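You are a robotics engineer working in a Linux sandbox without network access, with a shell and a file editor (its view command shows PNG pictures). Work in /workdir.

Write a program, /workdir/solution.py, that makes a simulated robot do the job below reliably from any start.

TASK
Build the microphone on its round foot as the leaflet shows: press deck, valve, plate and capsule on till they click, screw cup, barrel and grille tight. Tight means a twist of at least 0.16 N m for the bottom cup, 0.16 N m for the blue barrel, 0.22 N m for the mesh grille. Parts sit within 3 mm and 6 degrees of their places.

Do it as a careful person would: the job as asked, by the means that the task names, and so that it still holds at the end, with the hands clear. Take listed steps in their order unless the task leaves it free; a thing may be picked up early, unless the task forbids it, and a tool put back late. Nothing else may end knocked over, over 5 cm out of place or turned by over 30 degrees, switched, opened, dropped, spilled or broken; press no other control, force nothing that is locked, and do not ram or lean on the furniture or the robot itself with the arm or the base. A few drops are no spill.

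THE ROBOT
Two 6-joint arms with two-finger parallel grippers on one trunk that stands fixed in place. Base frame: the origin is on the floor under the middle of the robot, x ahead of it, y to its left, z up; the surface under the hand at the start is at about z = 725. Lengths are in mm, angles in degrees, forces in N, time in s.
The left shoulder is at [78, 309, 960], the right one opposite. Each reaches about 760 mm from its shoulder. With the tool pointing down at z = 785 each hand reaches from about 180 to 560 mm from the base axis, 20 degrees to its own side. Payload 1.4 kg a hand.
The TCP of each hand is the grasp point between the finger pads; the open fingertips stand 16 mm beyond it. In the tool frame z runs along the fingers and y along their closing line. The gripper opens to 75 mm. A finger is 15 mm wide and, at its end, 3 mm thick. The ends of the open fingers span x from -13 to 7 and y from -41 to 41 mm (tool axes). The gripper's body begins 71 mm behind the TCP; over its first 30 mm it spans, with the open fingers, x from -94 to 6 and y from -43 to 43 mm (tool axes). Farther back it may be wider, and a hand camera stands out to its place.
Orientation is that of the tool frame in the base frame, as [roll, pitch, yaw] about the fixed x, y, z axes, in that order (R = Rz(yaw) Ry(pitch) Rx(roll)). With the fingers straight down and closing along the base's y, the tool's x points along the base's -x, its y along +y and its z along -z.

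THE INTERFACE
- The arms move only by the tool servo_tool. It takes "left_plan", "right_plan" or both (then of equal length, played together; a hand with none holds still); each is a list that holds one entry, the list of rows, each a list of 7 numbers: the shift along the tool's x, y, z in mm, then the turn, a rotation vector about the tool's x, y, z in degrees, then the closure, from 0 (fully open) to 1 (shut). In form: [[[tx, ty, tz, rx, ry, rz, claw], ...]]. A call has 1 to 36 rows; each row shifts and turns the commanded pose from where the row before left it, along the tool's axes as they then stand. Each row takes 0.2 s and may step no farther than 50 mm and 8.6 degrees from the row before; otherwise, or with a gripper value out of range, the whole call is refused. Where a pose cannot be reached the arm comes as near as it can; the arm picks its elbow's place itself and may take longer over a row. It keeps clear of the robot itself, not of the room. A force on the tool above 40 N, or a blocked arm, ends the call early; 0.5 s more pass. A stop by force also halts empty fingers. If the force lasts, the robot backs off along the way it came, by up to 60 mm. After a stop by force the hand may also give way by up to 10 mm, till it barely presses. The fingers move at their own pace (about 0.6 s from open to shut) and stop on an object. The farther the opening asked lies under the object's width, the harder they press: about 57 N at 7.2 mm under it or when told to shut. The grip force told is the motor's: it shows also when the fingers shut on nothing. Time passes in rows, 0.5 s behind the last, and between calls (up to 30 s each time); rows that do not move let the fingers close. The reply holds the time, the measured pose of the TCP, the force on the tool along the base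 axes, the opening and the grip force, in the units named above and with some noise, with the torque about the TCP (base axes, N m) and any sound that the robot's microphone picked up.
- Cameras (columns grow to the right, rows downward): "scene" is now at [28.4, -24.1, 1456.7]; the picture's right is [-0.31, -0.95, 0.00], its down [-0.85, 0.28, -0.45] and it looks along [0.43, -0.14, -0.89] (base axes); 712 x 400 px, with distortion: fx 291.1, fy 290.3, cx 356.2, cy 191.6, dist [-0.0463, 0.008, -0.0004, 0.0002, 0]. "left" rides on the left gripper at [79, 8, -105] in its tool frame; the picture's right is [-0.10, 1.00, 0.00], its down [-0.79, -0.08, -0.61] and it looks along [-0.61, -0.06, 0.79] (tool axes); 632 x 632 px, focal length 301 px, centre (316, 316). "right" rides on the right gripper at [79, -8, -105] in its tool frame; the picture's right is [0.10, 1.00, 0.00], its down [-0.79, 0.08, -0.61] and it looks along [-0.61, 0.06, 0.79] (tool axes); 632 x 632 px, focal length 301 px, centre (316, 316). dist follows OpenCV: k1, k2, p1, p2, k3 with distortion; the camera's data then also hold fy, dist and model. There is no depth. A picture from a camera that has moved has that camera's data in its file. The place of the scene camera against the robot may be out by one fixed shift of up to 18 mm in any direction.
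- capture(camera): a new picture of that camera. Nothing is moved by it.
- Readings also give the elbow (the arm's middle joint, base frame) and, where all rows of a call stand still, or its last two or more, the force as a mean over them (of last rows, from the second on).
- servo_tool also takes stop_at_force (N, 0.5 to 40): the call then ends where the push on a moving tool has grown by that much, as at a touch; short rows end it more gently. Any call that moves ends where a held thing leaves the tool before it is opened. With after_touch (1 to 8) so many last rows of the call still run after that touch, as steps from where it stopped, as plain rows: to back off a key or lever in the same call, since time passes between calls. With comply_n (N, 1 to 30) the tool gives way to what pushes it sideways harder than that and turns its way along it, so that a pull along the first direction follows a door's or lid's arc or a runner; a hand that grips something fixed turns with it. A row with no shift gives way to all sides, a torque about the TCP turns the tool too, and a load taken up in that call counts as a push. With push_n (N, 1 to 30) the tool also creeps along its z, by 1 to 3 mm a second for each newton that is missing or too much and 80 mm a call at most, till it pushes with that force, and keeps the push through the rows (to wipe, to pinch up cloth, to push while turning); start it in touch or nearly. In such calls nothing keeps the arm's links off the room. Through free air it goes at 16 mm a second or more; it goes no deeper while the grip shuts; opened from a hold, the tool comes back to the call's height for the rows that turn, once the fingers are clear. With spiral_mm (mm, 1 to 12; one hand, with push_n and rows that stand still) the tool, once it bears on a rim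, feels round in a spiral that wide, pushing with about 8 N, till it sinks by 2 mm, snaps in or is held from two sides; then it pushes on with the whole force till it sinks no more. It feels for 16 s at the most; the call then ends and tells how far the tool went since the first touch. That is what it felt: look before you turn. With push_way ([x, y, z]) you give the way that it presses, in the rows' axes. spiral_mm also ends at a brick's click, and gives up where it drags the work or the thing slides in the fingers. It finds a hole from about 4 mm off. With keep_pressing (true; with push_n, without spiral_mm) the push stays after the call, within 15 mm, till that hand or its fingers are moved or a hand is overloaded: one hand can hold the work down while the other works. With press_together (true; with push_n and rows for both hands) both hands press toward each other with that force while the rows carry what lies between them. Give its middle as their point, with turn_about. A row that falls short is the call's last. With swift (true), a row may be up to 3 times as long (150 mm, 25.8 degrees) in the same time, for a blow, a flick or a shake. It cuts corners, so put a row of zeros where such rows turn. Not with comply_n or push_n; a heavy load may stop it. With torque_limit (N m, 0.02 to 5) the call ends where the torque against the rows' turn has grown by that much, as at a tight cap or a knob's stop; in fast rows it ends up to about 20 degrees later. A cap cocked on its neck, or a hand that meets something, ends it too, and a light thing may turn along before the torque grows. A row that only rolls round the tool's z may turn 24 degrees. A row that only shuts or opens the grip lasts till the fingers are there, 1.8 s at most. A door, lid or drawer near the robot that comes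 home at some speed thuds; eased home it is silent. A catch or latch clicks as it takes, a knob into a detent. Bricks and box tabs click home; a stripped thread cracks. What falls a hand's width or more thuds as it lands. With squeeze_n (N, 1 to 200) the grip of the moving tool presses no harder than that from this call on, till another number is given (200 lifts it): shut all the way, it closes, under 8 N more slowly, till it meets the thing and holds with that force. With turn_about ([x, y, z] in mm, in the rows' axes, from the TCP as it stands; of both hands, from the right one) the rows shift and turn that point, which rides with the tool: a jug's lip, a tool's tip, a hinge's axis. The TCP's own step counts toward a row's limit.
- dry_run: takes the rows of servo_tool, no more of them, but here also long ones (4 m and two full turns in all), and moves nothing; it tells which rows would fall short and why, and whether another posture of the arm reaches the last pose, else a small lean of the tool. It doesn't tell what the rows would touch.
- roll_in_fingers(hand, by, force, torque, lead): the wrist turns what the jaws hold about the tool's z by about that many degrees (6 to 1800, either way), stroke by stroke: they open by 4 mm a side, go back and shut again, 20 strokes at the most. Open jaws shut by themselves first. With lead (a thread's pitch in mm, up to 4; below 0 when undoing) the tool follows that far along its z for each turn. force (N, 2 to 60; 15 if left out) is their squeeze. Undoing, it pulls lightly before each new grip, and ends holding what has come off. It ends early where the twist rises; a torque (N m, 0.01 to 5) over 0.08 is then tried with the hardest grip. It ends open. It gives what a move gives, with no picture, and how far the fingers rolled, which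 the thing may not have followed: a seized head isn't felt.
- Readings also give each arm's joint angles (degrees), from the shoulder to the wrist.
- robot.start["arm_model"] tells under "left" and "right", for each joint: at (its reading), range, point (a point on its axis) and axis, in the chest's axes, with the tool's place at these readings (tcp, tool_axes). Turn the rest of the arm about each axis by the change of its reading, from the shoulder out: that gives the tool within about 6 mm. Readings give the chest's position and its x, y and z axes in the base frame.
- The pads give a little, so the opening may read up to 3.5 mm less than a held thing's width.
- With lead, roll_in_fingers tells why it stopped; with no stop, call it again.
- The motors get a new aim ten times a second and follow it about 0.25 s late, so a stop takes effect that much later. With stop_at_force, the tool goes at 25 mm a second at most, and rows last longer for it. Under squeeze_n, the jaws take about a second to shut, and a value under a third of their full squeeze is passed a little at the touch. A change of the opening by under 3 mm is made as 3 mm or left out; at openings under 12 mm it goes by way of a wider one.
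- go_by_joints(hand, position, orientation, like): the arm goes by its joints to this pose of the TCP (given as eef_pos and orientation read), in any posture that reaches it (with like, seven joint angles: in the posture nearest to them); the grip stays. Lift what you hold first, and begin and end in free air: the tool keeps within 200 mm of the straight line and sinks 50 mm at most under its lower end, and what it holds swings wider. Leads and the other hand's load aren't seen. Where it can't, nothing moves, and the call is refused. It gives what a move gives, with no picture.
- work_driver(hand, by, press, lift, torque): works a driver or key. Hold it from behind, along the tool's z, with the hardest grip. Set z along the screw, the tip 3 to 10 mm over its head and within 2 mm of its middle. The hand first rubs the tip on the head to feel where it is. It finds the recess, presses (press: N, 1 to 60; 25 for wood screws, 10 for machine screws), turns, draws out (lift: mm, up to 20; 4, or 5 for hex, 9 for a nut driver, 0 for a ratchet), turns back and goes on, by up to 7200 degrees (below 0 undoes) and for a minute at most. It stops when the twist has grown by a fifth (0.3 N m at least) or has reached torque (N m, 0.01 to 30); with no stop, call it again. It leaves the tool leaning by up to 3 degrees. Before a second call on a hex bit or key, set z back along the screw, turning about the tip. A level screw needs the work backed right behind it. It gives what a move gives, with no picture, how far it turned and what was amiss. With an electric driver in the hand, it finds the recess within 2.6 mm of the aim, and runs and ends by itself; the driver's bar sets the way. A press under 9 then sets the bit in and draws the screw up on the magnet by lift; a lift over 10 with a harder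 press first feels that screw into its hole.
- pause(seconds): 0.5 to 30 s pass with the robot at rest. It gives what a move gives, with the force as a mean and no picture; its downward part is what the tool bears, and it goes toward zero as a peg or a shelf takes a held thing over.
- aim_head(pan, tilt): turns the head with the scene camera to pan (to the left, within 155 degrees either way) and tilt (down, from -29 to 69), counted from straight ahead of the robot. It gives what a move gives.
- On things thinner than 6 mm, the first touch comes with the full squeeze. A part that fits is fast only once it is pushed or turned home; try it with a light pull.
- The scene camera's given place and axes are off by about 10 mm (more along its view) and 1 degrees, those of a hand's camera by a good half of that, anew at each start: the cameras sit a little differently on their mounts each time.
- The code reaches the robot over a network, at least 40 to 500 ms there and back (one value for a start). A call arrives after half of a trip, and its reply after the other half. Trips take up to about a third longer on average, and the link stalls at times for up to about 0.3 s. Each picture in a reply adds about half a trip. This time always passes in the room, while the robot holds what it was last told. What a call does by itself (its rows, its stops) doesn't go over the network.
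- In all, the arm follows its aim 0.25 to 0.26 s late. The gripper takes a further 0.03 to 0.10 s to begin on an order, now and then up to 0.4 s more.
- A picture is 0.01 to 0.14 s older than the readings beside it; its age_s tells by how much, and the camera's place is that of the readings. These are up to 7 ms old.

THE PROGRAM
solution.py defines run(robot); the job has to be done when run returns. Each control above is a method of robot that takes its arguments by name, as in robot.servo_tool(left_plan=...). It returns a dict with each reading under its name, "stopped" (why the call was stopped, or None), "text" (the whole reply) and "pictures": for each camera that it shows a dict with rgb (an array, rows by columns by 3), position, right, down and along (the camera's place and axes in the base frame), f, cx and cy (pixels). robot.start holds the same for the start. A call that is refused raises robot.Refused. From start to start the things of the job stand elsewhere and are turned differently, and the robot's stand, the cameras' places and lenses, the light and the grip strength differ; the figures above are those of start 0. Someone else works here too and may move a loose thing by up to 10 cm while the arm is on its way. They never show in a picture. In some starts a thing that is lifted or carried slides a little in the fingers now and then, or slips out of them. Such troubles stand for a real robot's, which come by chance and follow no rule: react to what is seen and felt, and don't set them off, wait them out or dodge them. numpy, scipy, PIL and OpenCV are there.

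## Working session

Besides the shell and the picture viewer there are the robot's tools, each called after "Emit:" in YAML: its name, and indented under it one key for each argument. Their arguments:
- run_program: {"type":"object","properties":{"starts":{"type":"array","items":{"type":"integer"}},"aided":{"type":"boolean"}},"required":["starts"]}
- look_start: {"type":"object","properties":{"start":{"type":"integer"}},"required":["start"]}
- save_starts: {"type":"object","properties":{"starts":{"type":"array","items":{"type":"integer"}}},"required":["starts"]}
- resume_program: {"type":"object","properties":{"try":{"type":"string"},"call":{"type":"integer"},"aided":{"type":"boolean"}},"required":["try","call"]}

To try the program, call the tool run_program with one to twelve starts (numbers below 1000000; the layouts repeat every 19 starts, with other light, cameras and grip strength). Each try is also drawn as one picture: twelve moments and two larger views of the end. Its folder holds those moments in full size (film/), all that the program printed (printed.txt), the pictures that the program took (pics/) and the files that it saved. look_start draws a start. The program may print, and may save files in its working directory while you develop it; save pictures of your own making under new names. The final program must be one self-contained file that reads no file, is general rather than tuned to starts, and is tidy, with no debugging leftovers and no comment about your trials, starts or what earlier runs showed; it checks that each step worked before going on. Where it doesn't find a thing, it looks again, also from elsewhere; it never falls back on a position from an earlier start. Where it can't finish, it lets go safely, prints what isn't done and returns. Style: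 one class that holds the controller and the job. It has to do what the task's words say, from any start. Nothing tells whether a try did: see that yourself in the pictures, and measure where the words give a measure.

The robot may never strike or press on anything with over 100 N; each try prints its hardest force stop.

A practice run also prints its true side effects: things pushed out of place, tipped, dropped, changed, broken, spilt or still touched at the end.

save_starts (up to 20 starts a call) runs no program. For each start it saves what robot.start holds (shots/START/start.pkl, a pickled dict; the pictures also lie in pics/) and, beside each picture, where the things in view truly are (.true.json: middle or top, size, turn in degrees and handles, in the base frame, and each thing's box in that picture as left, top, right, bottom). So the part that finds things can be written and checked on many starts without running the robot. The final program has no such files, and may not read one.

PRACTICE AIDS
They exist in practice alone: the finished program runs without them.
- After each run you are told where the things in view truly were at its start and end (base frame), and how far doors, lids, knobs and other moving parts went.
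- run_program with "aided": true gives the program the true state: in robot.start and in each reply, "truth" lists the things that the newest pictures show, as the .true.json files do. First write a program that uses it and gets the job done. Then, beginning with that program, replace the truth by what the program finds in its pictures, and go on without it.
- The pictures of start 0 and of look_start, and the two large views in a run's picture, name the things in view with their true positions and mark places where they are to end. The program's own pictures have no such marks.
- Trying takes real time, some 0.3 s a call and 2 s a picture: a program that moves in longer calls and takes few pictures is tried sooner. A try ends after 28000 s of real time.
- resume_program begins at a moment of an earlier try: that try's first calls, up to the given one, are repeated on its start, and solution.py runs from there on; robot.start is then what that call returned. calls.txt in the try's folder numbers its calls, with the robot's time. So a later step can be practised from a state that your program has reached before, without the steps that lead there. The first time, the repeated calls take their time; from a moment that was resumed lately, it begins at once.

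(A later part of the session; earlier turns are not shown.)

```bash
cd /workdir; sed -n 38,88p src/o_plan.py; cat src/d_vision.py src/e_search.py; cat /tmp/j_mix.py /tmp/j_all.py; cat dev/lib.py dev/show.sh
```

```text
    def place_of(self, name):
        """Where a part is on the stack, or is going to be."""
        if name in self.fitted:
            return self.pose(name)
        return self.place_of(PARTS[name].on) @ frame(p=PARTS[name].seat) if PARTS[name].on else frame(p=self.site)

    def seats(self, name):
        """The poses that a part may take on the stack."""
        turns = np.arange(0, 360, 180 if name == "card" else 10)
        return self.place_of(PARTS[name].on) @ frame(p=PARTS[name].seat) @ spin(turns)

    def seat_strain(self, name, hand, grasp, least=0.9):
        part, tools = PARTS[name], self.seats(name) @ grasp
        bend = np.nan_to_num(wrist_bend(hand, self.joints_for(hand, tools), inv(grasp)[:3, 3], part.push))
        weak = 0.7 * (bend - 9).clip(0) if name != "valve" else 3 * (bend - 9).clip(0) + 200 * (bend > 13)
        return weak + self.strain(hand, tools, part.width + 8, (0, part.entry, part.over + HEADROOM), (name,), least)

    def free_spots(self, name):
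        """Points on the bare table in front of the board where a part has room."""
        radius = self.things[name].radius
        spots = np.mgrid[260:480:20, -340:341:20, TABLE_Z:TABLE_Z + 1].reshape(3, -1).T
        front = apply(inv(self.things["board"].pose), spots)[:, 0] < -150 - PARTS[name].width / 2 - 12
        spots = spots[front & (length(spots[:, :2] - self.site[:2]) > WORK_ROOM + radius)]
        room = np.min([length((spots - self.middle(n))[:, :2]) - t.radius for n, t in self.things.items()
                       if n not in (name, "board") and not t.lost], 0) - radius
        return spots[room > 15], (45 - room[room > 15]).clip(0) / 3

    def plan(self, name, just_aside=False):
        """The best next move for a part: a pick, if any, and where to put it down if it can't be fitted from there."""
        part = PARTS[name]
        picks = self.picks(name, self.pose(name))
        kinds = list({pick.kind: pick for pick in reversed(picks)}.values())
        kinds.sort(key=lambda pick: pick.cost)
        ready = [] if just_aside else [pick for pick in (kinds if name != "card" else picks)
                                       if abs(pick.slant) <= part.slant][:24]
        for pick in ready:
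            pick.total = pick.cost + self.seat_strain(name, pick.hand, pick.grasp).min() + abs(pick.slant) / 10
        if ready and min(pick.total for pick in ready) < 200:
            return min(ready, key=lambda pick: pick.total), None
        return self.staging(name, kinds)

    def staging(self, name, picks):
        """A pick, and a pose on the table from which the part is better taken again."""
        part, (spots, crowding) = PARTS[name], self.free_spots(name)
        top = rise(part.grips[0][0] + part.grips[0][1]) @ frame(DOWN)
        upright = (frame(p=spots)[:, None] @ spin(np.arange(0, 360, 20))).reshape(-1, 4, 4)
        after = np.min([self.strain(hand, upright @ top, part.width + 14, (5, 55), (name,)).reshape(len(spots), -1).min(1)
                        + min(self.seat_strain(name, hand, top).min(), 90) for hand in HANDS], 0) + crowding
        options = []
        if name != "valve" and name != "capsule":

# ---------------------------------------------------------------- matching models to pictures

def gradients(rgb):
    smooth = cv2.GaussianBlur(rgb.astype(np.float32), (0, 0), 0.7)
    return cv2.Scharr(smooth, -1, 1, 0, scale=1 / 32), cv2.Scharr(smooth, -1, 0, 1, scale=1 / 32)


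def make_view(rgb, focal, centre):
    grain = np.percentile(length(gradients(rgb)[0][::5, ::5]), 30)
    return Record(rgb=rgb, focal=focal, centre=centre, floor=max(3, 4 * grain) ** 2, maps={}, found={})


def blueness(rgb):
    red, _, blue = np.moveaxis(rgb.astype(np.float32), -1, 0)
    return (blue - red) / (blue + red + 30)


def project(view, points):
    return view.centre + view.focal * points[..., :2] / np.maximum(points[..., 2:], 1)


def in_picture(view, points):
    return (points[..., 2] > 30) & (np.abs(project(view, points) - view.centre) < view.centre - 5).all(-1)


def edge_normals(points, directions):
    along = unit(directions[..., :2] * points[..., 2:] - points[..., :2] * directions[..., 2:])
    return along[..., ::-1] * [-1, 1]


def edge_maps(view, blur=0):
    """For each of eight directions, how much more edge there is at a pixel than around it, in hundredths."""
    if blur not in view.maps:
        if blur:
            maps = [cv2.GaussianBlur(np.float32(m), (0, 0), blur) * np.hypot(1, blur / 1.6) for m in edge_maps(view)]
        else:
            gx, gy = gradients(view.rgb)
            xx, xy, yy = (np.einsum("ijk,ijk->ij", a, b) for a, b in ((gx, gx), (gx, gy), (gy, gy)))
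            maps = []
            for angle in np.arange(8) * np.pi / 8:
                c, s = np.float32(np.cos(angle)), np.float32(np.sin(angle))
                across = c * c * xx + 2 * c * s * xy + s * s * yy
                strength = 100 * across / (across + np.float32(1.5 * view.floor) + 6 * (xx + yy - across))
                maps.append(cv2.GaussianBlur(strength, (0, 0), 1.2) - cv2.blur(strength, (17, 17)))
        view.maps[blur] = np.array([m.round().astype(np.int8) for m in maps])
    return view.maps[blur]


def pixel_indices(view, pixels):
    return tuple(np.moveaxis(np.clip(pixels + 0.5, 0, 2 * view.centre).astype(int), -1, 0)[::-1])


def map_scores(view, pixels, normals, blur=0):
    ways = np.round(heading(normals) / 22.5).astype(int) % 8
    return edge_maps(view, blur)[(ways, *pixel_indices(view, pixels))] / np.float32(100)


def edge_marks(shading, floor, pixels, normals, reach):
    """The offsets and strengths of the clearest picture edges along each normal."""
    offsets = np.arange(-reach, reach + 0.1, 0.5)
    at = (pixels[:, None] + offsets[:, None] * normals[:, None]).astype(np.float32)
    gx, gy = (cv2.remap(g, at, None, cv2.INTER_CUBIC) for g in shading)
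    nx, ny = normals[:, None, :1], normals[:, None, 1:]
    across, along = length(gx * nx + gy * ny).astype(np.float32), length(gy * nx - gx * ny)[:, 1:-1]
    before, peak, after = across[:, :-2], across[:, 1:-1], across[:, 2:]
    strength = peak ** 2 / (peak ** 2 + floor + 4 * along ** 2) * ((peak >= before) & (peak > after))
    strength *= np.sqrt(peak / (cv2.dilate(across, np.ones((1, 13), np.uint8))[:, 1:-1] + 1e-6))
    offsets = offsets[1:-1] + (0.25 * (before - after) / np.minimum(before - 2 * peak + after, -1e-6)).clip(-1, 1)
    best = np.argsort(-strength, 1)[:, :4]
    return np.take_along_axis(offsets, best, 1), np.take_along_axis(strength, best, 1)


def visible_edges(view, shape, pose, blockers):
    """The outline of a shape at a pose in the camera's frame, less what the blockers hide."""
    points, directions, weights = outline(shape, inv(pose)[:3, 3])
    k = np.flatnonzero(in_picture(view, apply(pose, points)))
    for other, other_pose in blockers:
        back = inv(other_pose)
        k = k[~hidden(other, apply(back @ pose, points[k]), back[:3, 3], 0.7)]
    return points[k], directions[k], weights[k]


def pixel_slopes(view, pose, points, normals):
    """How far the points' pixels move along the normals for a small motion of their shape."""
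    seen = apply(pose, points)
    slopes = view.focal / seen[:, 2:] * np.c_[normals, -(normals * seen[:, :2]).sum(1) / seen[:, 2]] @ pose[:3, :3]
    return np.c_[slopes, np.cross(points, slopes)]


def coarse_shift(view, pose, prior, points, directions, weights):
    """The likeliest motion of a shape that shifts and scales its whole outline onto the picture's edges."""
    k, middle = slice(None, None, len(points) // 120 + 1), points.mean(0)
    seen, centre = apply(pose, points[k]), apply(pose, middle)
    normals, pixels = edge_normals(seen, directions[k] @ pose[:3, :3].T), project(view, seen)
    spokes = pixels - project(view, centre)
    extent = length(spokes).mean()
    nearer = -pose[2, :3] * extent / centre[2]
    slopes = np.vstack([pixel_slopes(view, pose, np.tile(middle, (2, 1)), np.eye(2)), np.r_[nearer, np.cross(middle, nearer)]])
    doubt = slopes @ prior @ slopes.T + np.diag([1, 1, 0.1])
    u, v, w = np.minimum(3.5 * np.sqrt(doubt.diagonal()), (45, 45, 12)).astype(int)
    shifts = np.mgrid[-u:u + 1, -v:v + 1, -(w // 2) * 2:w + 1:2].reshape(3, -1).T
    oddness = (shifts @ np.linalg.inv(doubt) * shifts).sum(1)
    shifts, oddness = shifts[oddness < 16], oddness[oddness < 16]
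    scores = map_scores(view, pixels + shifts[:, None, :2] + shifts[:, None, 2:] * spokes / extent, normals)
    best = (scores @ weights[k] / weights[k].sum() - 0.004 * oddness).argmax()
    return prior @ slopes.T @ np.linalg.solve(doubt, shifts[best])


def match(view, shape, pose, prior, blockers=(), blurs=(2.5, 1.5, 1.0, 0.8)):
    """Fits a shape near a pose in the camera's frame; None if too little of it is in view."""
    points, directions, weights = visible_edges(view, shape, pose, blockers)
    if weights.sum() < 15:
        return None
    x, firmness = coarse_shift(view, pose, prior, points, directions, weights), np.linalg.inv(prior)
    shading = gradients(view.rgb)
    for stage, blur in enumerate(blurs):
        moved = pose @ nudge(x)
        if stage % 2 == 0:
            points, directions, weights = visible_edges(view, shape, moved, blockers)
            if weights.sum() < 15:
                return None
        seen = apply(moved, points)
        normals = edge_normals(seen, directions @ moved[:3, :3].T)
        offsets, strengths = edge_marks(shading, view.floor, project(view, seen), normals, int(2.5 * blur + 2))
        slopes, start = pixel_slopes(view, moved, points, normals), x
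        trust = weights * np.minimum(1, 80 / seen[:, 2]) / (0.5 * blur) ** 2
        for _ in range(4):
            misses = offsets - (slopes @ (x - start))[:, None]
            pulls = strengths * np.exp(-0.5 * (misses / blur) ** 2)
            share = trust / (pulls.sum(1) + 0.12)
            information = slopes.T * (share * pulls.sum(1)) @ slopes
            x = x + np.linalg.solve(information + firmness, slopes.T @ (share * (pulls * misses).sum(1)) - firmness @ x)
    return Record(x=x, information=information, score=pulls.max(1) @ weights / weights.sum(),
                  size=weights.sum(), surprise=x @ firmness @ x)


def model_doubt(pose, points):
    """The covariance that flaws of the model and the lens leave in a fit of these points."""
    middle, eye = points.mean(0), inv(pose)[:3, 3]
    distance, extent = length(eye - middle), np.sqrt(points.var(0).sum())
    flaw = 0.1 + distance / 2000
    to_shape = adjoint(frame(swing(UP, eye - middle), middle))
    return to_shape @ spread(flaw * np.array([1, 1, distance / extent]), 1.5 * flaw / extent / RAD) @ to_shape.T


def level_spread(pose, middle, shift, angle):
    """A covariance given along the base axes about a point of a thing, in the thing's own frame."""
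    to_shape = adjoint(frame(pose[:3, :3].T, middle))
    return to_shape @ spread(shift, angle) @ to_shape.T



# ---------------------------------------------------------------- searching pictures for things

# Colours against the board's blue: means and deviations of log red/green, log blue/green and log brightness.
COLOURS = {"board": ((0.02, -0.02, -0.1), (0.04, 0.04, 0.4)), "table": ((0.42, -0.47, 0.1), (0.045, 0.08, 0.45)),
           "black": ((0.29, -0.19, -0.95), (0.04, 0.05, 0.35)), "grey": ((0.3, -0.26, -0.1), (0.04, 0.06, 0.45)),
           "blue": ((0.11, -0.09, -0.45), (0.05, 0.04, 0.25)), "yellow": ((0.54, -1.3, 0.15), (0.07, 0.17, 0.3)),
           "red": ((1.1, -0.1, -1.0), (0.35, 0.1, 0.45)), "green": ((-0.3, -0.52, -0.55), (0.18, 0.12, 0.35)),
           "copper": ((0.68, -0.68, -0.4), (0.08, 0.11, 0.4)), "gold": ((0.5, -0.98, -0.2), (0.07, 0.2, 0.5)),
           "brown": ((0.55, -0.38, -1.1), (0.08, 0.06, 0.4)), "glass": ((0.22, -0.16, -0.65), (0.07, 0.06, 0.35))}

# The things in the order of the search: their colours, and how far from upright they rest, unless they fall and if so.
LOOKS = {"foot": (["black"], [0], []), "ring": (["red"], [0], []), "windscreen": (["yellow"], [0], [90, 180]),
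         "card": (["green"], [0], [84, 96]), "transformer": (["copper"], [0], [90, 180]),
         "capsule": (["gold"], [98], [0]), "barrel": (["blue"], [0, 90, 90, 90], [180]),
         "plate": (["black"], [0], [155]), "rack": (["grey"], [0], []), "cup": (["grey"], [0], [90, 180]),
         "deck": (["grey", "brown"], [0], [90, 160]), "grille": ([], [0, 90, 90, 90], [180]),
         "valve": (["glass"], [0, 90, 90], []), "stand": (["grey"], [0], [])}


def colour_odds(view, colours, blue):
    """How likely each pixel is to show one of the colours and not the board, which has that blue, or the table."""
    hues = cv2.transform(np.log((cv2.blur(view.rgb, (3, 3)) + np.float32(10)) / blue),
                         np.float32([[1, -1, 0], [0, -1, 1], [0, 1, 0]]))

    def density(colour):
        mean, deviation = np.float32(COLOURS[colour])
        off = cv2.transform(hues, np.c_[np.diag(1 / deviation), -mean / deviation])
        return np.exp(-0.5 * np.einsum("ijk,ijk->ij", off, off)) / np.sqrt(deviation.prod())
    own = sum(map(density, colours))
    return own / (own + density("board") + density("table") + 2)


def mesh_odds(view):
    """How likely each pixel is to show wire mesh, which has corners all over."""
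    corners = cv2.cornerMinEigenVal(np.log(view.rgb.mean(2, dtype=np.float32) + 30), 5)
    corners = cv2.morphologyEx(corners, cv2.MORPH_OPEN, np.ones((11, 11), np.uint8))
    return corners ** 2 / (corners ** 2 + 0.006 ** 2)


def pin_evidence(view, pose):
    """Above zero if the valve's pins, fine lines along its axis, show at the end where the pose has them."""
    along, across = np.mgrid[0.5:45.3:0.25, -9:9.1:0.25, 0:1][:2]
    points = along * UP + across * unit(np.cross(UP, inv(pose)[:3, 3]))
    strip = np.log(cv2.remap(view.rgb, project(view, apply(pose, points)).astype(np.float32), None, cv2.INTER_CUBIC).mean(2) + 20)

    def lines(fine, coarse):
        detail = cv2.GaussianBlur(strip, (0, 0), fine[0], sigmaY=fine[1]) - cv2.GaussianBlur(strip, (0, 0), coarse[0], sigmaY=coarse[1])
        return np.log(np.abs(detail)[:, 16:-16].mean(1) + 0.005)
    profile = lines((1, 2), (3, 2)) - 0.7 * lines((2, 1), (2, 3))
    return (profile - profile[::-1])[13:48].mean()


@lru_cache(maxsize=None)
def templates(name):
    """A thing's outline, its directions and points within it, for every 10 degrees of slope and 15 of heading."""
    thing, table = model_of(name), np.zeros((19, 24, 3, 48, 3), np.float32)
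    shares = (np.arange(48) + 0.5) / 48
    screen = np.random.default_rng(0).uniform(-1, 1, (600, 3)) * [thing.radius, thing.radius, 0]
    for i, j in np.ndindex(table.shape[:2]):
        if j and name in ROUND:
            table[i, j] = table[i, 0] @ turn("z", 15 * j).T
            continue
        R = turn("z", 15 * j) @ turn("y", 10 * i + 0.5)
        eye, inside = thing.middle + 280 * R[:, 2], thing.middle + screen @ R.T
        points, directions, weights = outline(thing.shape, eye)
        k = np.searchsorted(np.cumsum(weights), shares * weights.sum())
        inside = np.r_[inside[hidden(thing.shape, inside + 0.3 * (inside - eye), eye)], [thing.middle]]
        table[i, j] = points[k], directions[k], np.resize(inside, (48, 3))
    return table


def template_scores(view, name, poses, blur):
    """Sums of the edge strength and the colour that a thing meets at many poses, each with its weight."""
    totals = np.zeros((4, len(poses)))
    centres = apply(poses, model_of(name).middle)
    k = np.flatnonzero(in_picture(view, centres) & (length(centres) < 500))
    poses, eyes = poses[k].astype(np.float32), -(centres[k, None] @ poses[k, :3, :3])[:, 0]
    rows = templates(name)[np.round(lean(eyes) / 10).astype(int), np.round(heading(eyes) / 15).astype(int) % 24]
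    points = apply(poses, rows[:, 0])
    normals = edge_normals(points, rows[:, 1] @ np.swapaxes(poses[:, :3, :3], 1, 2))
    pixels = project(view, points)
    edge, face = pixel_indices(view, pixels), pixel_indices(view, project(view, apply(poses, rows[:, 2, ::2])))
    strengths = map_scores(view, pixels, normals, blur) * view.open[edge]
    sums = strengths, view.open[edge], view.odds[face] * view.open[face], view.open[face]
    totals[:, k] = [values.mean(1) * np.minimum(1, (280 / length(eyes)) ** 3) for values in sums]
    return totals
def job(b):
    import os, re
    no = int(re.findall(r'\d+', os.getcwd())[-1]) if re.findall(r'\d+', os.getcwd()) else 0
    print('> cwd', os.getcwd()[-30:])
    skip = ('transformer', 'valve', 'card') if no in (77, 81, 85) else ()
    if not STATE: b.survey()
    if 'foot' not in b.fitted:
        for n in b.choose_site(): b.persist(b.put_aside, n)
        b.persist(b.place_foot, 'foot')
    for n in PARTS:
        if n not in b.fitted and n not in skip and PARTS[n].on in b.fitted:
            b.troubles = 0
            try: b.persist(b.mount, n)
            except (KeyError, RuntimeError) as e:
                print('> SKIP', n, repr(e)); b.fast = False
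                with suppress(Exception): MicrophoneBuilder.recover(b)
    b.withdraw(); print('> missing', [n for n in PARTS if n not in b.fitted and n not in skip])
def job(b):
    if not STATE: b.survey()
    b.resume()
"""loads the sources into one namespace for offline work"""
import glob,pickle,sys,time
from PIL import Image
_src=''.join(open(_f).read() for _f in sorted(glob.glob('/workdir/src/[a-y]_*.py')))
import os; _p=f'/tmp/all{os.getpid()%7}.py'; open(_p,'w').write(_src); exec(compile(_src,_p,'exec'))
np.set_printoptions(precision=2, suppress=True, linewidth=200)
def sheet(ims,n,path='/tmp/a.png'):
    ims=list(ims)
    while len(ims)%n: ims.append(np.zeros_like(ims[0]))
    Image.fromarray(np.vstack([np.hstack(ims[i:i+n]) for i in range(0,len(ims),n)])).save(path)
def zoom(v,items,c,r,out=400,gamma=0.7,text='',blockers=()):
    z=out/(2*r); o=np.array(c)-r
    M=np.array([[z,0,(.5-o[0])*z-.5],[0,z,(.5-o[1])*z-.5]])
    im=cv2.warpAffine((255*(v.rgb/255.)**gamma).astype(np.uint8),M,(out,out),flags=cv2.INTER_CUBIC)
    for k,(sh,T) in enumerate(items):
        P,D,W=visible_edges(v,sh,T,[b for j,b in enumerate(items) if j!=k]+list(blockers))
        for u in (project(v,apply(T,P))-o+.5)*z-.5:
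            if 0<=u[0]<out-1 and 0<=u[1]<out-1: im[int(u[1]+.5):int(u[1]+.5)+1+(z>3),int(u[0]+.5):int(u[0]+.5)+1+(z>3)]=[(255,0,255),(0,255,0),(0,255,255)][k%3]
    im=np.ascontiguousarray(im[::-1,::-1])
    if text: cv2.putText(im,text,(3,14),0,.45,(0,0,0),3); cv2.putText(im,text,(3,14),0,.45,(255,255,0),1)
    return im
def view_of(pic): return make_view(pic['rgb'],pic['f'],np.array([pic['cx'],pic['cy']])-.5)
def read_pose(r,h): return frame(Rotation.from_euler('xyz',r[h+'_orientation'],degrees=True).as_matrix(),r[h+'_eef_pos'])
FULL={'foot':'round microphone foot','cup':'bottom cup','transformer':'copper transformer','deck':'valve deck','valve':'slim glass valve','barrel':'blue barrel','plate':'capsule plate','capsule':'gold capsule','ring':'red trim ring','grille':'mesh grille','windscreen':'yellow windscreen','card':'green circuit card','board':'microphone parts board'}
HEIGHT=dict(foot=49,cup=28,transformer=22,deck=30,valve=42,barrel=108,plate=23,capsule=40,ring=9,grille=66,windscreen=54,card=60,board=24)
import json
def truth_of(s):
    d={}
    for c in ['scene','left','right']:
        for t in json.load(open(f'/workdir/shots/{s}/pics/000_{c}.true.json'))['things']: d.setdefault(t['name'],t)
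    return {n:d[f] for n,f in FULL.items() if f in d}
def true_pose(n,t):
    R=turn('z',t['yaw']+(90 if n in('board','barrel') else 0))@turn('x',t['tilt'])
    return frame(R,t['centre'])@rise(-HEIGHT[n]/2)
def survey_of(s,cls=None):
    f=sorted(glob.glob(f'/workdir/runs/0[01][0-9]_start{s}/log.pkl')); f=[x for x in f if x.split('/')[-2][:3] in('008','009','010')][0]
    L=pickle.load(open(f,'rb'))
    class R: start=L[0][2]
    b=(cls or MicrophoneBuilder)(R); views=[]; T={}
    for n,k,o,st in L:
        for t in o.get('truth',[]): T[t['name']]=t
        if n=='capture': views.append(b.view_of(k['camera'],o['pictures'][k['camera']]))
        else: b.read(o)
        if len(views)==8: break
    return b,views,{n:T[f] for n,f in FULL.items() if f in T}
def true_pose2(n,t):
    if n=='barrel' and t['tilt']>60: return frame(turn('z',t['yaw'])@turn('y',90),t['centre'])@rise(-54)
    return true_pose(n,t)
SURV=[s for s in range(19) if glob.glob(f'/workdir/runs/008_start{s}')+glob.glob(f'/workdir/runs/009_start{s}')+glob.glob(f'/workdir/runs/010_start{s}')]
def plot(series,w=300,h=300,title='',lim=None,dots=False):
    im=np.full((h,w,3),255,np.uint8); P=np.vstack(series); lo,hi=(P.min(0),P.max(0)) if lim is None else map(np.array,lim)
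    f=lambda p:((np.array(p)-lo)/(hi-lo+1e-9)*[w-20,-(h-20)]+[10,h-10])
    for a in (0,1):
        st=10**np.floor(np.log10((hi-lo)[a]+1e-9)); st=st/2 if (hi-lo)[a]/st<3 else st
        for v in np.arange(np.ceil(lo[a]/st)*st,hi[a]+1e-9,st):
            p0,p1=lo.astype(float).copy(),hi.astype(float).copy(); p0[a]=p1[a]=v
            cv2.line(im,tuple(f(p0).astype(int)),tuple(f(p1).astype(int)),(215,215,215),1); cv2.putText(im,f'{v:g}'[:5],tuple((f(p0)+[1,-1]).astype(int)),0,.3,(90,90,90),1)
    C=[(255,0,0),(0,150,0),(0,0,255),(200,120,0),(200,0,200),(0,170,170),(0,0,0),(130,130,130),(120,60,0),(100,100,255)]
    for k,s in enumerate(series):
        if dots:
            for p in f(s): cv2.circle(im,tuple(p.astype(int)),2,C[k%10],-1)
        else: cv2.polylines(im,[(f(s)*16).astype(np.int32)],False,C[k%10],1,cv2.LINE_AA,4)
    cv2.putText(im,title,(30,12),0,.42,(0,0,0),1); return im
class Pic(dict):
    def __missing__(s,k): return np.array(Image.open(s['path']).convert('RGB'))
def load_log(run):
    f=glob.glob(f'/workdir/runs/{run}*/log.pkl')[0]; L=pickle.load(open(f,'rb'))
    files=[x for x in sorted(glob.glob(f[:-7]+'pics/*.png'),key=lambda x:int(x.split('/')[-1].split('_')[0])) if '/000_' not in x]
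    caps=[x for x in L if x[0]=='capture']
    for x,p in zip(caps[::-1],files[::-1]):
        c=x[1]['camera']
        if 'rgb' not in x[2]['pictures'][c]: assert p.endswith(c+'.png'); x[2]['pictures'][c]=Pic(x[2]['pictures'][c],path=p)
    return L
def state_at(L,c,base=0):
    """builder with the state just before capture c, and the view"""
    n,k,o,st=L[c-base]
    prev=[x for x in L[:c-base] if 'left_eef_pos' in x[2]]
    b=MicrophoneBuilder.__new__(MicrophoneBuilder); b.arms={h:Record(**a) for h,a in st['arms'].items()}
    b.cov=st['cov'].copy(); b.things={n:Record(**t,**vars(model_of(n))) for n,t in st['things'].items()}; vars(b).update(st['rest'])
    v=b.view_of(k['camera'],o['pictures'][k['camera']]); return b,v,o
def shot(L,c,name,mm=40,out=450,over=(),base=0,dz=0,gamma=.7):
    b,v,o=state_at(L,c,base); back=inv(b.camera(v)); p=apply(back,b.middle(name)+UP*dz)
    return zoom(v,[(b.things[n].shape,back@b.pose(n)) for n in over],project(v,p),mm*v.focal/p[2],out,gamma,text=str(c))
def surveyed(s,cls=None):
    st=pickle.load(open(f'/tmp/surv{s}.pkl','rb')); cls=cls or MicrophoneBuilder
    b=cls.__new__(cls); b.arms={h:Record(**a) for h,a in st['arms'].items()}; b.cov=st['cov']; b.fitted=[]; b.fallen=set()
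    b.things={'board':Record(slot=st['board'][1],pose=st['board'][0],holder=None,lost=False,**vars(model_of('board')))}
    views=[]
    for h,q,rgb,f,c in st['views']:
        v=make_view(rgb,f,c); v.hand,v.q,v.grippers=h,q,{k:gripper(75.) for k in HANDS}; views.append(v)
    return b,views,st['T']
def survey_of(s,cls=None):
    f=sorted(glob.glob(f'/workdir/runs/0[01][0-9]_start{s}/log.pkl')); f=[x for x in f if x.split('/')[-2][:3] in('008','009','010','014')][0]
    L=pickle.load(open(f,'rb'))
    class R: start=L[0][2]
    b=(cls or MicrophoneBuilder)(R); views=[]; T={}
    for n,k,o,st in L:
        for t in o.get('truth',[]): T[t['name']]=t
        if n=='capture': views.append(b.view_of(k['camera'],o['pictures'][k['camera']]))
        else: b.read(o)
        if len(views)==8: break
    return b,views,{n:T[f] for n,f in FULL.items() if f in T}
SURV=list(range(16))+[17]
#!/bin/bash
# show.sh RUN FROMMARK [TOMARK] [exclude-regex]
sed -n "/^== $2/,/^== ${3:-NOPE}/p" runs/$1*/full.txt | grep -v "${4:-^   look\|settle\|truth foot}" | sed 's/; the commanded pose is now the measured one//; s/the \(left\|right\) tool went since the first touch/went/; s/stopped in row \([0-9]*\) (\(left\|right\) hand)/row\1/g; s/  */ /g' | cut -c1-${W:-170}
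```

View /tmp/a.png

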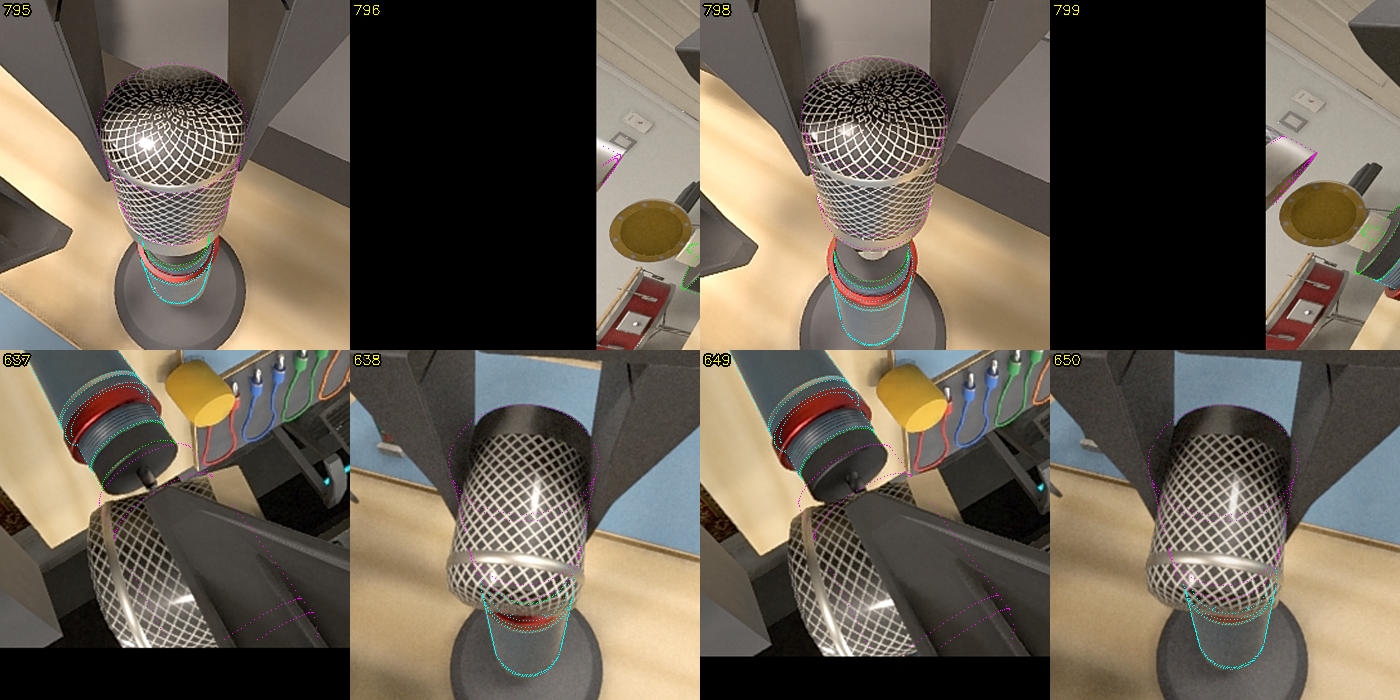

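```bash
cd /workdir; for s in 76 77 78 79 80 81 82 83 84 85 86 87; do echo "--- $s"; grep -h "TROUBLE\|SKIP\|> missing\|CRASH" runs/022_start$s/full.txt | cut -c1-170; grep -h "^== .*_done\|^== foot\|^== surv" runs/022_start$s/full.txt | awk '{printf "%s:%d ", substr($2,1,5), $6}'; echo; done
```

```text
--- 76
TROUBLE 388 RuntimeError("the card isn't to be seen in its fit") lose:1466 < release:1772 < release:2144 < mount:1814
TROUBLE 400 RuntimeError('the card lies where no hand can take it') lose:1466 < make_room:1939 < fetch:1921 < mount:1799
TROUBLE 407 RuntimeError('the card lies where no hand can take it') lose:1466 < make_room:1939 < fetch:1921 < mount:1799
> SKIP card KeyError('too many troubles')
TROUBLE 845 RuntimeError("the windscreen doesn't lie right in the fingers") take:1498 < fetch:1923 < mount:1799 < persist:1968
TROUBLE 893 RuntimeError("the windscreen isn't to be seen in its fit") lose:1466 < release:1772 < release:2144 < mount:1814
TROUBLE 906 RuntimeError('the windscreen lies where no hand can take it') lose:1466 < make_room:1939 < fetch:1921 < mount:1799
> SKIP windscreen KeyError('too many troubles')
> missing ['card', 'windscreen']
surve:32 foot:125 cup_d:395 trans:447 deck_:502 valve:596 barre:950 plate:1059 capsu:1157 ring_:1225 grill:1463 
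--- 77
TROUBLE 474 RuntimeError("the foot isn't where it was") lose:1466 < bring:1618 < bring:2125 < mount:1801
TROUBLE 510 RuntimeError("the foot isn't where it was") lose:1466 < bring:1618 < bring:2125 < mount:1801
TROUBLE 553 RuntimeError("the foot isn't where it was") lose:1466 < bring:1618 < bring:2125 < mount:1801
> SKIP capsule KeyError('too many troubles')
TROUBLE 758 RuntimeError("the grille doesn't go in") enter:1647 < enter:2113 < mount:1804 < persist:1968
TROUBLE 778 RuntimeError("the grille isn't where it was") lose:1466 < sight:1459 < approach:1475 < fetch:1922
TROUBLE 797 RuntimeError("the grille isn't between the fingers") lose:1466 < pinch:1488 < take:1495 < fetch:1923
> SKIP grille KeyError('too many troubles')
> missing ['capsule', 'grille', 'windscreen']
surve:34 foot:144 cup_d:413 deck_:476 barre:750 plate:818 ring_:1143 
--- 78
TROUBLE 212 RuntimeError("the transformer isn't where it was") lose:1466 < sight:1459 < approach:1472 < fetch:1922
TROUBLE 312 RuntimeError("the valve isn't where it was") lose:1466 < sight:1459 < approach:1472 < fetch:1922
TROUBLE 323 RuntimeError("the valve isn't where it was") lose:1466 < sight:1459 < approach:1472 < fetch:1922
TROUBLE 331 RuntimeError("the valve isn't where it was") lose:1466 < sight:1459 < approach:1472 < fetch:1922
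> SKIP valve KeyError('too many troubles')
TROUBLE 376 RuntimeError("the card isn't to be seen in its fit") lose:1466 < release:1772 < release:2144 < mount:1814
TROUBLE 388 RuntimeError('the card lies where no hand can take it') lose:1466 < make_room:1939 < fetch:1921 < mount:1799
TROUBLE 395 RuntimeError('the card lies where no hand can take it') lose:1466 < make_room:1939 < fetch:1921 < mount:1799
> SKIP card KeyError('too many troubles')
TROUBLE 879 RuntimeError("the windscreen isn't to be seen in its fit") lose:1466 < release:1772 < release:2144 < mount:1814
TROUBLE 923 RuntimeError("the right hand can't reach the seat of the windscreen") work_postures:1595 < bring:1610 < bring:2125 < mount:1801
> missing ['valve', 'card']
surve:31 foot:98 cup_d:372 trans:469 deck_:541 barre:931 plate:988 capsu:1093 ring_:1163 grill:1434 winds:1710 
--- 79
TROUBLE 519 RuntimeError("the valve doesn't go in") enter:1647 < enter:2113 < mount:1804 < persist:1968
TROUBLE 650 RuntimeError('the barrel lies where no hand can take it') lose:1466 < make_room:1939 < fetch:1921 < mount:1799
TROUBLE 656 RuntimeError('the barrel lies where no hand can take it') lose:1466 < make_room:1939 < fetch:1921 < mount:1799
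TROUBLE 662 RuntimeError('the barrel lies where no hand can take it') lose:1466 < make_room:1939 < fetch:1921 < mount:1799
> SKIP barrel KeyError('too many troubles')
> missing ['barrel', 'plate', 'capsule', 'ring', 'grille', 'windscreen']
surve:31 foot:126 cup_d:407 trans:457 deck_:515 valve:1006 card_:1067 
--- 80
> missing []
surve:32 foot:128 cup_d:372 trans:439 deck_:490 valve:619 card_:692 barre:1017 plate:1090 capsu:1271 ring_:1348 grill:1593 winds:1749 
--- 81
TROUBLE 802 RuntimeError("the windscreen isn't to be seen in its fit") lose:1466 < release:1772 < release:2144 < mount:1814
CRASH f:2018 < photograph:846 < photograph:2081 < views_from:1836 < locate:1877 < persist:1967 < job:2191 < run:2172 TimeoutError()
surve:41 foot:108 cup_d:570 deck_:639 barre:926 plate:1015 capsu:1140 ring_:1230 grill:1566 
--- 82
TROUBLE 334 RuntimeError("the card isn't to be seen in its fit") lose:1466 < release:1772 < release:2144 < mount:1814
TROUBLE 346 RuntimeError('the card lies where no hand can take it') lose:1466 < make_room:1939 < fetch:1921 < mount:1799
TROUBLE 353 RuntimeError('the card lies where no hand can take it') lose:1466 < make_room:1939 < fetch:1921 < mount:1799
> SKIP card KeyError('too many troubles')
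surve:32 foot:91 cup_d:310 trans:393 deck_:438 valve:506 
--- 83
TROUBLE 292 RuntimeError('the valve lies where no hand can take it') lose:1466 < make_room:1939 < fetch:1921 < mount:1799
TROUBLE 298 RuntimeError('the valve lies where no hand can take it') lose:1466 < make_room:1939 < fetch:1921 < mount:1799
TROUBLE 430 RuntimeError("the card isn't home") confirm:1789 < confirm:2126 < mount:1817 < persist:1968
TROUBLE 450 RuntimeError("the card isn't to be seen in its fit") lose:1466 < release:1772 < release:2144 < mount:1814
TROUBLE 483 RuntimeError("the card isn't to be seen in its fit") lose:1466 < release:1772 < release:2144 < mount:1814
> SKIP card KeyError('too many troubles')
CRASH f:2018 < send:1164 < step_joints:1250 < settle:1279 < settle:2104 < bring:1624 < bring:2125 < mount:1801 < persist:1968 < job:2191 < run:2172 TimeoutError()
surve:35 foot:178 cup_d:438 trans:485 deck_:548 valve:730 barre:1144 plate:1205 capsu:1316 ring_:1397 grill:1751 
--- 84
TROUBLE 883 RuntimeError("the windscreen isn't to be seen in its fit") lose:1466 < release:1772 < release:2144 < mount:1814
TROUBLE 893 RuntimeError('the windscreen lies where no hand can take it') lose:1466 < make_room:1939 < fetch:1921 < mount:1799
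TROUBLE 900 RuntimeError('the windscreen lies where no hand can take it') lose:1466 < make_room:1939 < fetch:1921 < mount:1799
> SKIP windscreen KeyError('too many troubles')
> missing ['windscreen']
surve:37 foot:147 cup_d:436 trans:493 deck_:557 valve:649 card_:733 barre:1027 plate:1101 capsu:1213 ring_:1290 grill:1602 
--- 85
TROUBLE 278 RuntimeError("the barrel doesn't lie right in the fingers") take:1498 < fetch:1923 < mount:1799 < persist:1968
TROUBLE 710 RuntimeError("the windscreen isn't to be seen in its fit") lose:1466 < release:1772 < release:2144 < mount:1814
TROUBLE 807 RuntimeError("the windscreen isn't to be seen") locate:1882 < persist:1967
TROUBLE 883 RuntimeError("the windscreen isn't to be seen") locate:1882 < persist:1967
> SKIP windscreen KeyError('too many troubles')
> missing ['windscreen']
surve:37 foot:132 cup_d:427 deck_:490 barre:807 plate:875 capsu:951 ring_:1028 grill:1304 
--- 86
TROUBLE 508 RuntimeError("the left hand can't reach the seat of the card") work_postures:1595 < bring:1610 < bring:2125 < mount:1801
TROUBLE 569 RuntimeError("the card isn't home") confirm:1789 < confirm:2126 < mount:1817 < persist:1968
CRASH f:2018 < photograph:846 < photograph:2081 < look:1417 < look:2083 < sight:1454 < approach:1472 < fetch:1922 < mount:1799 < persist:1968 < job:2191 < run:2172 Timeou
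surve:41 foot:115 cup_d:652 trans:761 deck_:840 valve:975 card_:1136 barre:1466 plate:1549 capsu:1683 ring_:1790 
--- 87
TROUBLE 63 RuntimeError('the foot has slipped out of the fingers') lose:1466 < mind_grip:1179 < send:1169 < follow:1214
TROUBLE 852 RuntimeError("the grille doesn't go in") enter:1647 < enter:2113 < mount:1804 < persist:1968
CRASH f:2018 < send:1164 < lean_on:1516 < lean_on:2115 < screw:1726 < mount:1813 < persist:1968 < job:2191 < run:2172 TimeoutError()
surve:36 foot:187 cup_d:470 trans:535 deck_:596 valve:706 card_:835 barre:1113 plate:1180 capsu:1259 ring_:1339 
```

```bash
cd /workdir; W=150 dev/show.sh 022_start77 ring_done trouble "settle\|truth foot" | head -50
```

```text
== ring_done call 617 t 1143.5
 plan grille 1.0s right rank 0 slant 0 steep 3 open 69 cost 16 fit
 look 619 r right 0.90/0/0.0 winds 0.89/1/0.6 foot 0.60/4/0.8 grill 0.30/14/4.3
 look 621 r right 0.85/1/0.0 winds 0.85/2/0.6 grill 0.30/19/2.2
 grip r (0, 200) 45.5 58.9 t 1160.3
 look 626 r right 0.87/8/0.0 winds 0.90/0/0.3 foot 0.68/3/1.0 grill 0.35/7/2.4
 truth grille [387.0, -226.0, 807.0] yaw -134.0 tilt 103 [773.0, 841.0] {} | est [ 392.37 -228.38 811.86] tilt 2.0
== grille_held call 626 t 1162.4
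 watch left True 1.6s dist 230 slope 20 bearing -83 q [ -6.95 31.37 46.39 26.36 -68.29 -57.76]
 look 631 l left 0.91/3/0.0 foot 0.77/5/2.0 cup 0.78/0/0.1 barre 0.69/3/0.4 plate 0.70/2/0.4 ring 0.62/1/0.3 grill 0.52/6/1.5
 look 632 r right 0.80/12/0.0 rack 0.13/13/0.0! winds 0.88/1/0.7 foot 0.92/1/0.6 cup 0.56/2/0.2 barre 0.59/30/0.0! plate 0.53/6/0.6 ring 0.53/7/0.2 gr
 look 634 l left 0.91/3/0.0 foot 0.78/2/0.2 cup 0.78/0/0.0 barre 0.71/1/0.1 plate 0.71/1/0.1 ring 0.66/1/0.1 grill 0.20/12/0.0!
 look 635 r right 0.80/11/0.0 rack 0.12/22/0.0! winds 0.87/1/0.2 foot 0.92/1/0.2 cup 0.57/9/0.2 barre 0.59/20/0.5 plate 0.54/3/0.2 ring 0.56/3/0.2 gri
 look 637 l left 0.92/3/0.0 foot 0.79/1/0.1 cup 0.77/1/0.0 barre 0.70/2/0.1 plate 0.66/6/0.1 ring 0.62/1/0.1 grill 0.31/11/1.2
 look 638 r right 0.77/11/0.0 rack 0.11/24/0.0! winds 0.85/3/1.1 foot 0.90/3/0.5 cup 0.63/3/0.1 barre 0.56/7/0.3 ring 0.38/12/0.2 grill 0.32/4/0.1
 rel dipped grille [-0.69 0.35 19.34] tilt [-0.64 0.04] t 1193.3 F [-2.3 -1.7 2.8] [0.01, 0.0, -0.01] w 45.2
 rel pre-wiggle grille [-2.22 -0. 18.97] tilt [ 0.77 -0.13] t 1196.5 F [0.7 2. 8. ] [0.02, -0.04, -0.03] w 45.2
 rel wiggled grille [-2.75 -0.71 19.04] tilt [0.93 0.03] t 1200.9 F [0.3 0.7 6.5] [0.0, -0.01, -0.01] w 45.2
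 look 649 l left 0.92/3/0.0 foot 0.79/1/0.1 cup 0.79/0/0.0 barre 0.70/2/0.1 plate 0.79/1/0.0 ring 0.65/0/0.0 grill 0.28/11/0.0!
 look 650 r right 0.81/10/0.0 rack 0.12/26/0.0! winds 0.82/1/0.3 foot 0.87/5/0.5 cup 0.61/3/0.1 barre 0.56/40/0.0! ring 0.35/10/0.2 grill 0.34/1/0.2
 look 653 l left 0.92/3/0.0 foot 0.79/1/0.0 cup 0.81/0/0.0 barre 0.72/1/0.0 plate 0.70/4/0.0 ring 0.60/1/0.1 grill 0.31/29/0.0!
 look 654 r right 0.80/11/0.0 rack 0.11/38/0.0! winds 0.85/1/0.2 foot 0.86/1/0.2 cup 0.62/5/0.1 barre 0.56/24/0.6 ring 0.39/4/0.2 grill 0.34/1/0.1
 look 656 l left 0.92/3/0.0 foot 0.79/1/0.0 cup 0.82/0/0.0 barre 0.72/1/0.0 plate 0.69/2/0.0 ring 0.62/1/0.1 grill 0.31/2/0.7
 look 657 r right 0.78/11/0.0 rack 0.12/43/0.0! winds 0.85/1/0.2 foot 0.87/2/0.2 cup 0.62/4/0.0 barre 0.60/31/0.0! ring 0.40/8/0.2 grill 0.35/1/0.1
 rel dipped grille [-0.18 0.17 19.6 ] tilt [0.4 0.24] t 1218.6 F [-2.6 -2.7 1.8] [0.01, -0.06, 0.01] w 45.2
 rel pre-wiggle grille [-0.71 -0.01 18.97] tilt [ 0.53 -0.01] t 1221.8 F [-0.4 -0.6 8. ] [0.01, -0.03, 0.0] w 45.2
 rel wiggled grille [-1.3 -0.6 18.67] tilt [0.7 0.1] t 1226.2 F [ 0.7 -0.1 6.5] [0.0, -0.05, -0.02] w 45.2
 look 666 l left 0.92/3/0.0 foot 0.79/2/0.1 cup 0.82/1/0.1 barre 0.71/2/0.1 plate 0.79/0/0.0 ring 0.64/1/0.0 grill 0.33/5/1.8
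 look 667 r right 0.82/11/0.0 rack 0.11/27/0.0! winds 0.83/2/0.5 foot 0.86/12/0.9 cup 0.60/3/0.2 barre 0.55/35/0.0! ring 0.33/5/0.2 grill 0.34/6/0.7
 look 670 l left 0.92/3/0.0 foot 0.79/2/0.1 cup 0.80/1/0.0 barre 0.72/1/0.0 plate 0.70/4/0.0 ring 0.65/1/0.0 grill 0.22/5/0.0!
 look 671 r right 0.79/11/0.0 rack 0.10/7/0.0! winds 0.85/4/0.7 foot 0.86/2/0.3 cup 0.52/2/0.1 barre 0.53/18/0.4 ring 0.35/6/0.2 grill 0.34/1/0.1
 look 673 l left 0.92/2/0.0 foot 0.79/0/0.0 cup 0.80/0/0.0 barre 0.71/3/0.1 plate 0.70/4/0.1 ring 0.61/1/0.0 grill 0.32/20/0.7
 look 674 r right 0.80/10/0.0 rack 0.12/40/0.0! winds 0.84/1/0.2 foot 0.87/2/0.2 cup 0.63/3/0.1 barre 0.54/20/0.2 ring 0.34/5/0.2 grill 0.34/1/0.0
 rel dipped grille [-0.68 -1.13 20.1 ] tilt [-0.03 0.4 ] t 1248.9 F [-2.3 -2.7 2.3] [0.01, -0.02, -0.01] w 45.2
 rel pre-wiggle grille [-1.76 -1.39 19.62] tilt [0.29 0.39] t 1252.1 F [0.9 0.1 8.2] [0.0, -0.1, 0.02] w 45.2
 rel wiggled grille [-2.31 -2.05 19.73] tilt [0.45 0.52] t 1256.4 F [-0.2 -0.2 5.6] [0.01, -0.07, 0.05] w 45.2
 look 687 l left 0.91/2/0.0 foot 0.79/3/0.2 cup 0.79/1/0.1 barre 0.71/1/0.0 plate 0.72/1/0.0 ring 0.65/2/0.1 grill 0.33/3/0.7
 look 688 r right 0.81/9/0.0 rack 0.11/25/0.0! winds 0.86/2/0.4 foot 0.84/13/0.7 cup 0.62/5/0.2 barre 0.49/28/0.0! ring 0.32/5/0.1 grill 0.35/2/0.2
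 look 691 l left 0.92/2/0.0 foot 0.80/1/0.0 cup 0.82/0/0.0 barre 0.71/1/0.0 plate 0.68/3/0.0 ring 0.62/2/0.1 grill 0.21/12/0.0!
 look 692 r right 0.79/8/0.0 rack 0.08/1/0.0! winds 0.85/5/0.7 foot 0.86/11/0.6 cup 0.57/4/0.1 barre 0.54/10/0.3 ring 0.35/9/0.2 grill 0.36/1/0.1
 look 694 l left 0.92/2/0.0 foot 0.80/1/0.0 cup 0.83/1/0.0 barre 0.72/3/0.1 plate 0.71/5/0.0 ring 0.62/1/0.0 grill 0.35/30/0.0!
 look 695 r right 0.79/9/0.0 rack 0.06/6/0.0! winds 0.85/1/0.3 foot 0.89/3/0.2 cup 0.60/3/0.1 barre 0.55/11/0.2 plate 0.34/4/0.1 ring 0.40/10/0.2 gril
 rel dipped grille [ 1.17 1.47 21.49] tilt [-0.27 -0.23] t 1272.5 F [-1.3 -1.7 2.6] [0.0, -0.01, 0.01] w 45.2
 rel pre-wiggle grille [-0.91 0.93 20.51] tilt [ 0.33 -0.56] t 1275.7 F [2.8 0.9 9.3] [0.02, -0.04, 0.01] w 45.2
 rel wiggled grille [-1.46 0.29 20.51] tilt [ 0.49 -0.43] t 1280.0 F [0.8 0.8 7. ] [0.0, -0.04, 0.0] w 45.2
 look 703 l left 0.92/2/0.0 foot 0.80/2/0.1 cup 0.81/0/0.0 barre 0.73/1/0.0 plate 0.72/1/0.0 ring 0.62/1/0.1 grill 0.35/9/1.8
 look 704 r right 0.78/10/0.0 rack 0.11/25/0.0! winds 0.84/6/1.1 foot 0.87/5/0.5 cup 0.58/3/0.1 barre 0.53/15/0.3 ring 0.37/4/0.1 grill 0.35/13/1.1
 look 707 l left 0.91/2/0.0 foot 0.79/1/0.0 cup 0.82/0/0.0 barre 0.72/3/0.1 plate 0.68/1/0.0 ring 0.66/1/0.0 grill 0.32/47/0.0!
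 look 708 r right 0.79/10/0.0 rack 0.10/3/0.0! winds 0.86/5/0.8 foot 0.87/4/0.3 cup 0.72/1/0.1 barre 0.62/50/0.0! ring 0.36/3/0.0 grill 0.36/5/0.2
 look 710 l left 0.92/2/0.0 foot 0.79/1/0.0 cup 0.81/0/0.0 barre 0.72/2/0.0 plate 0.70/2/0.0 ring 0.66/1/0.0 grill 0.34/46/0.0!
```

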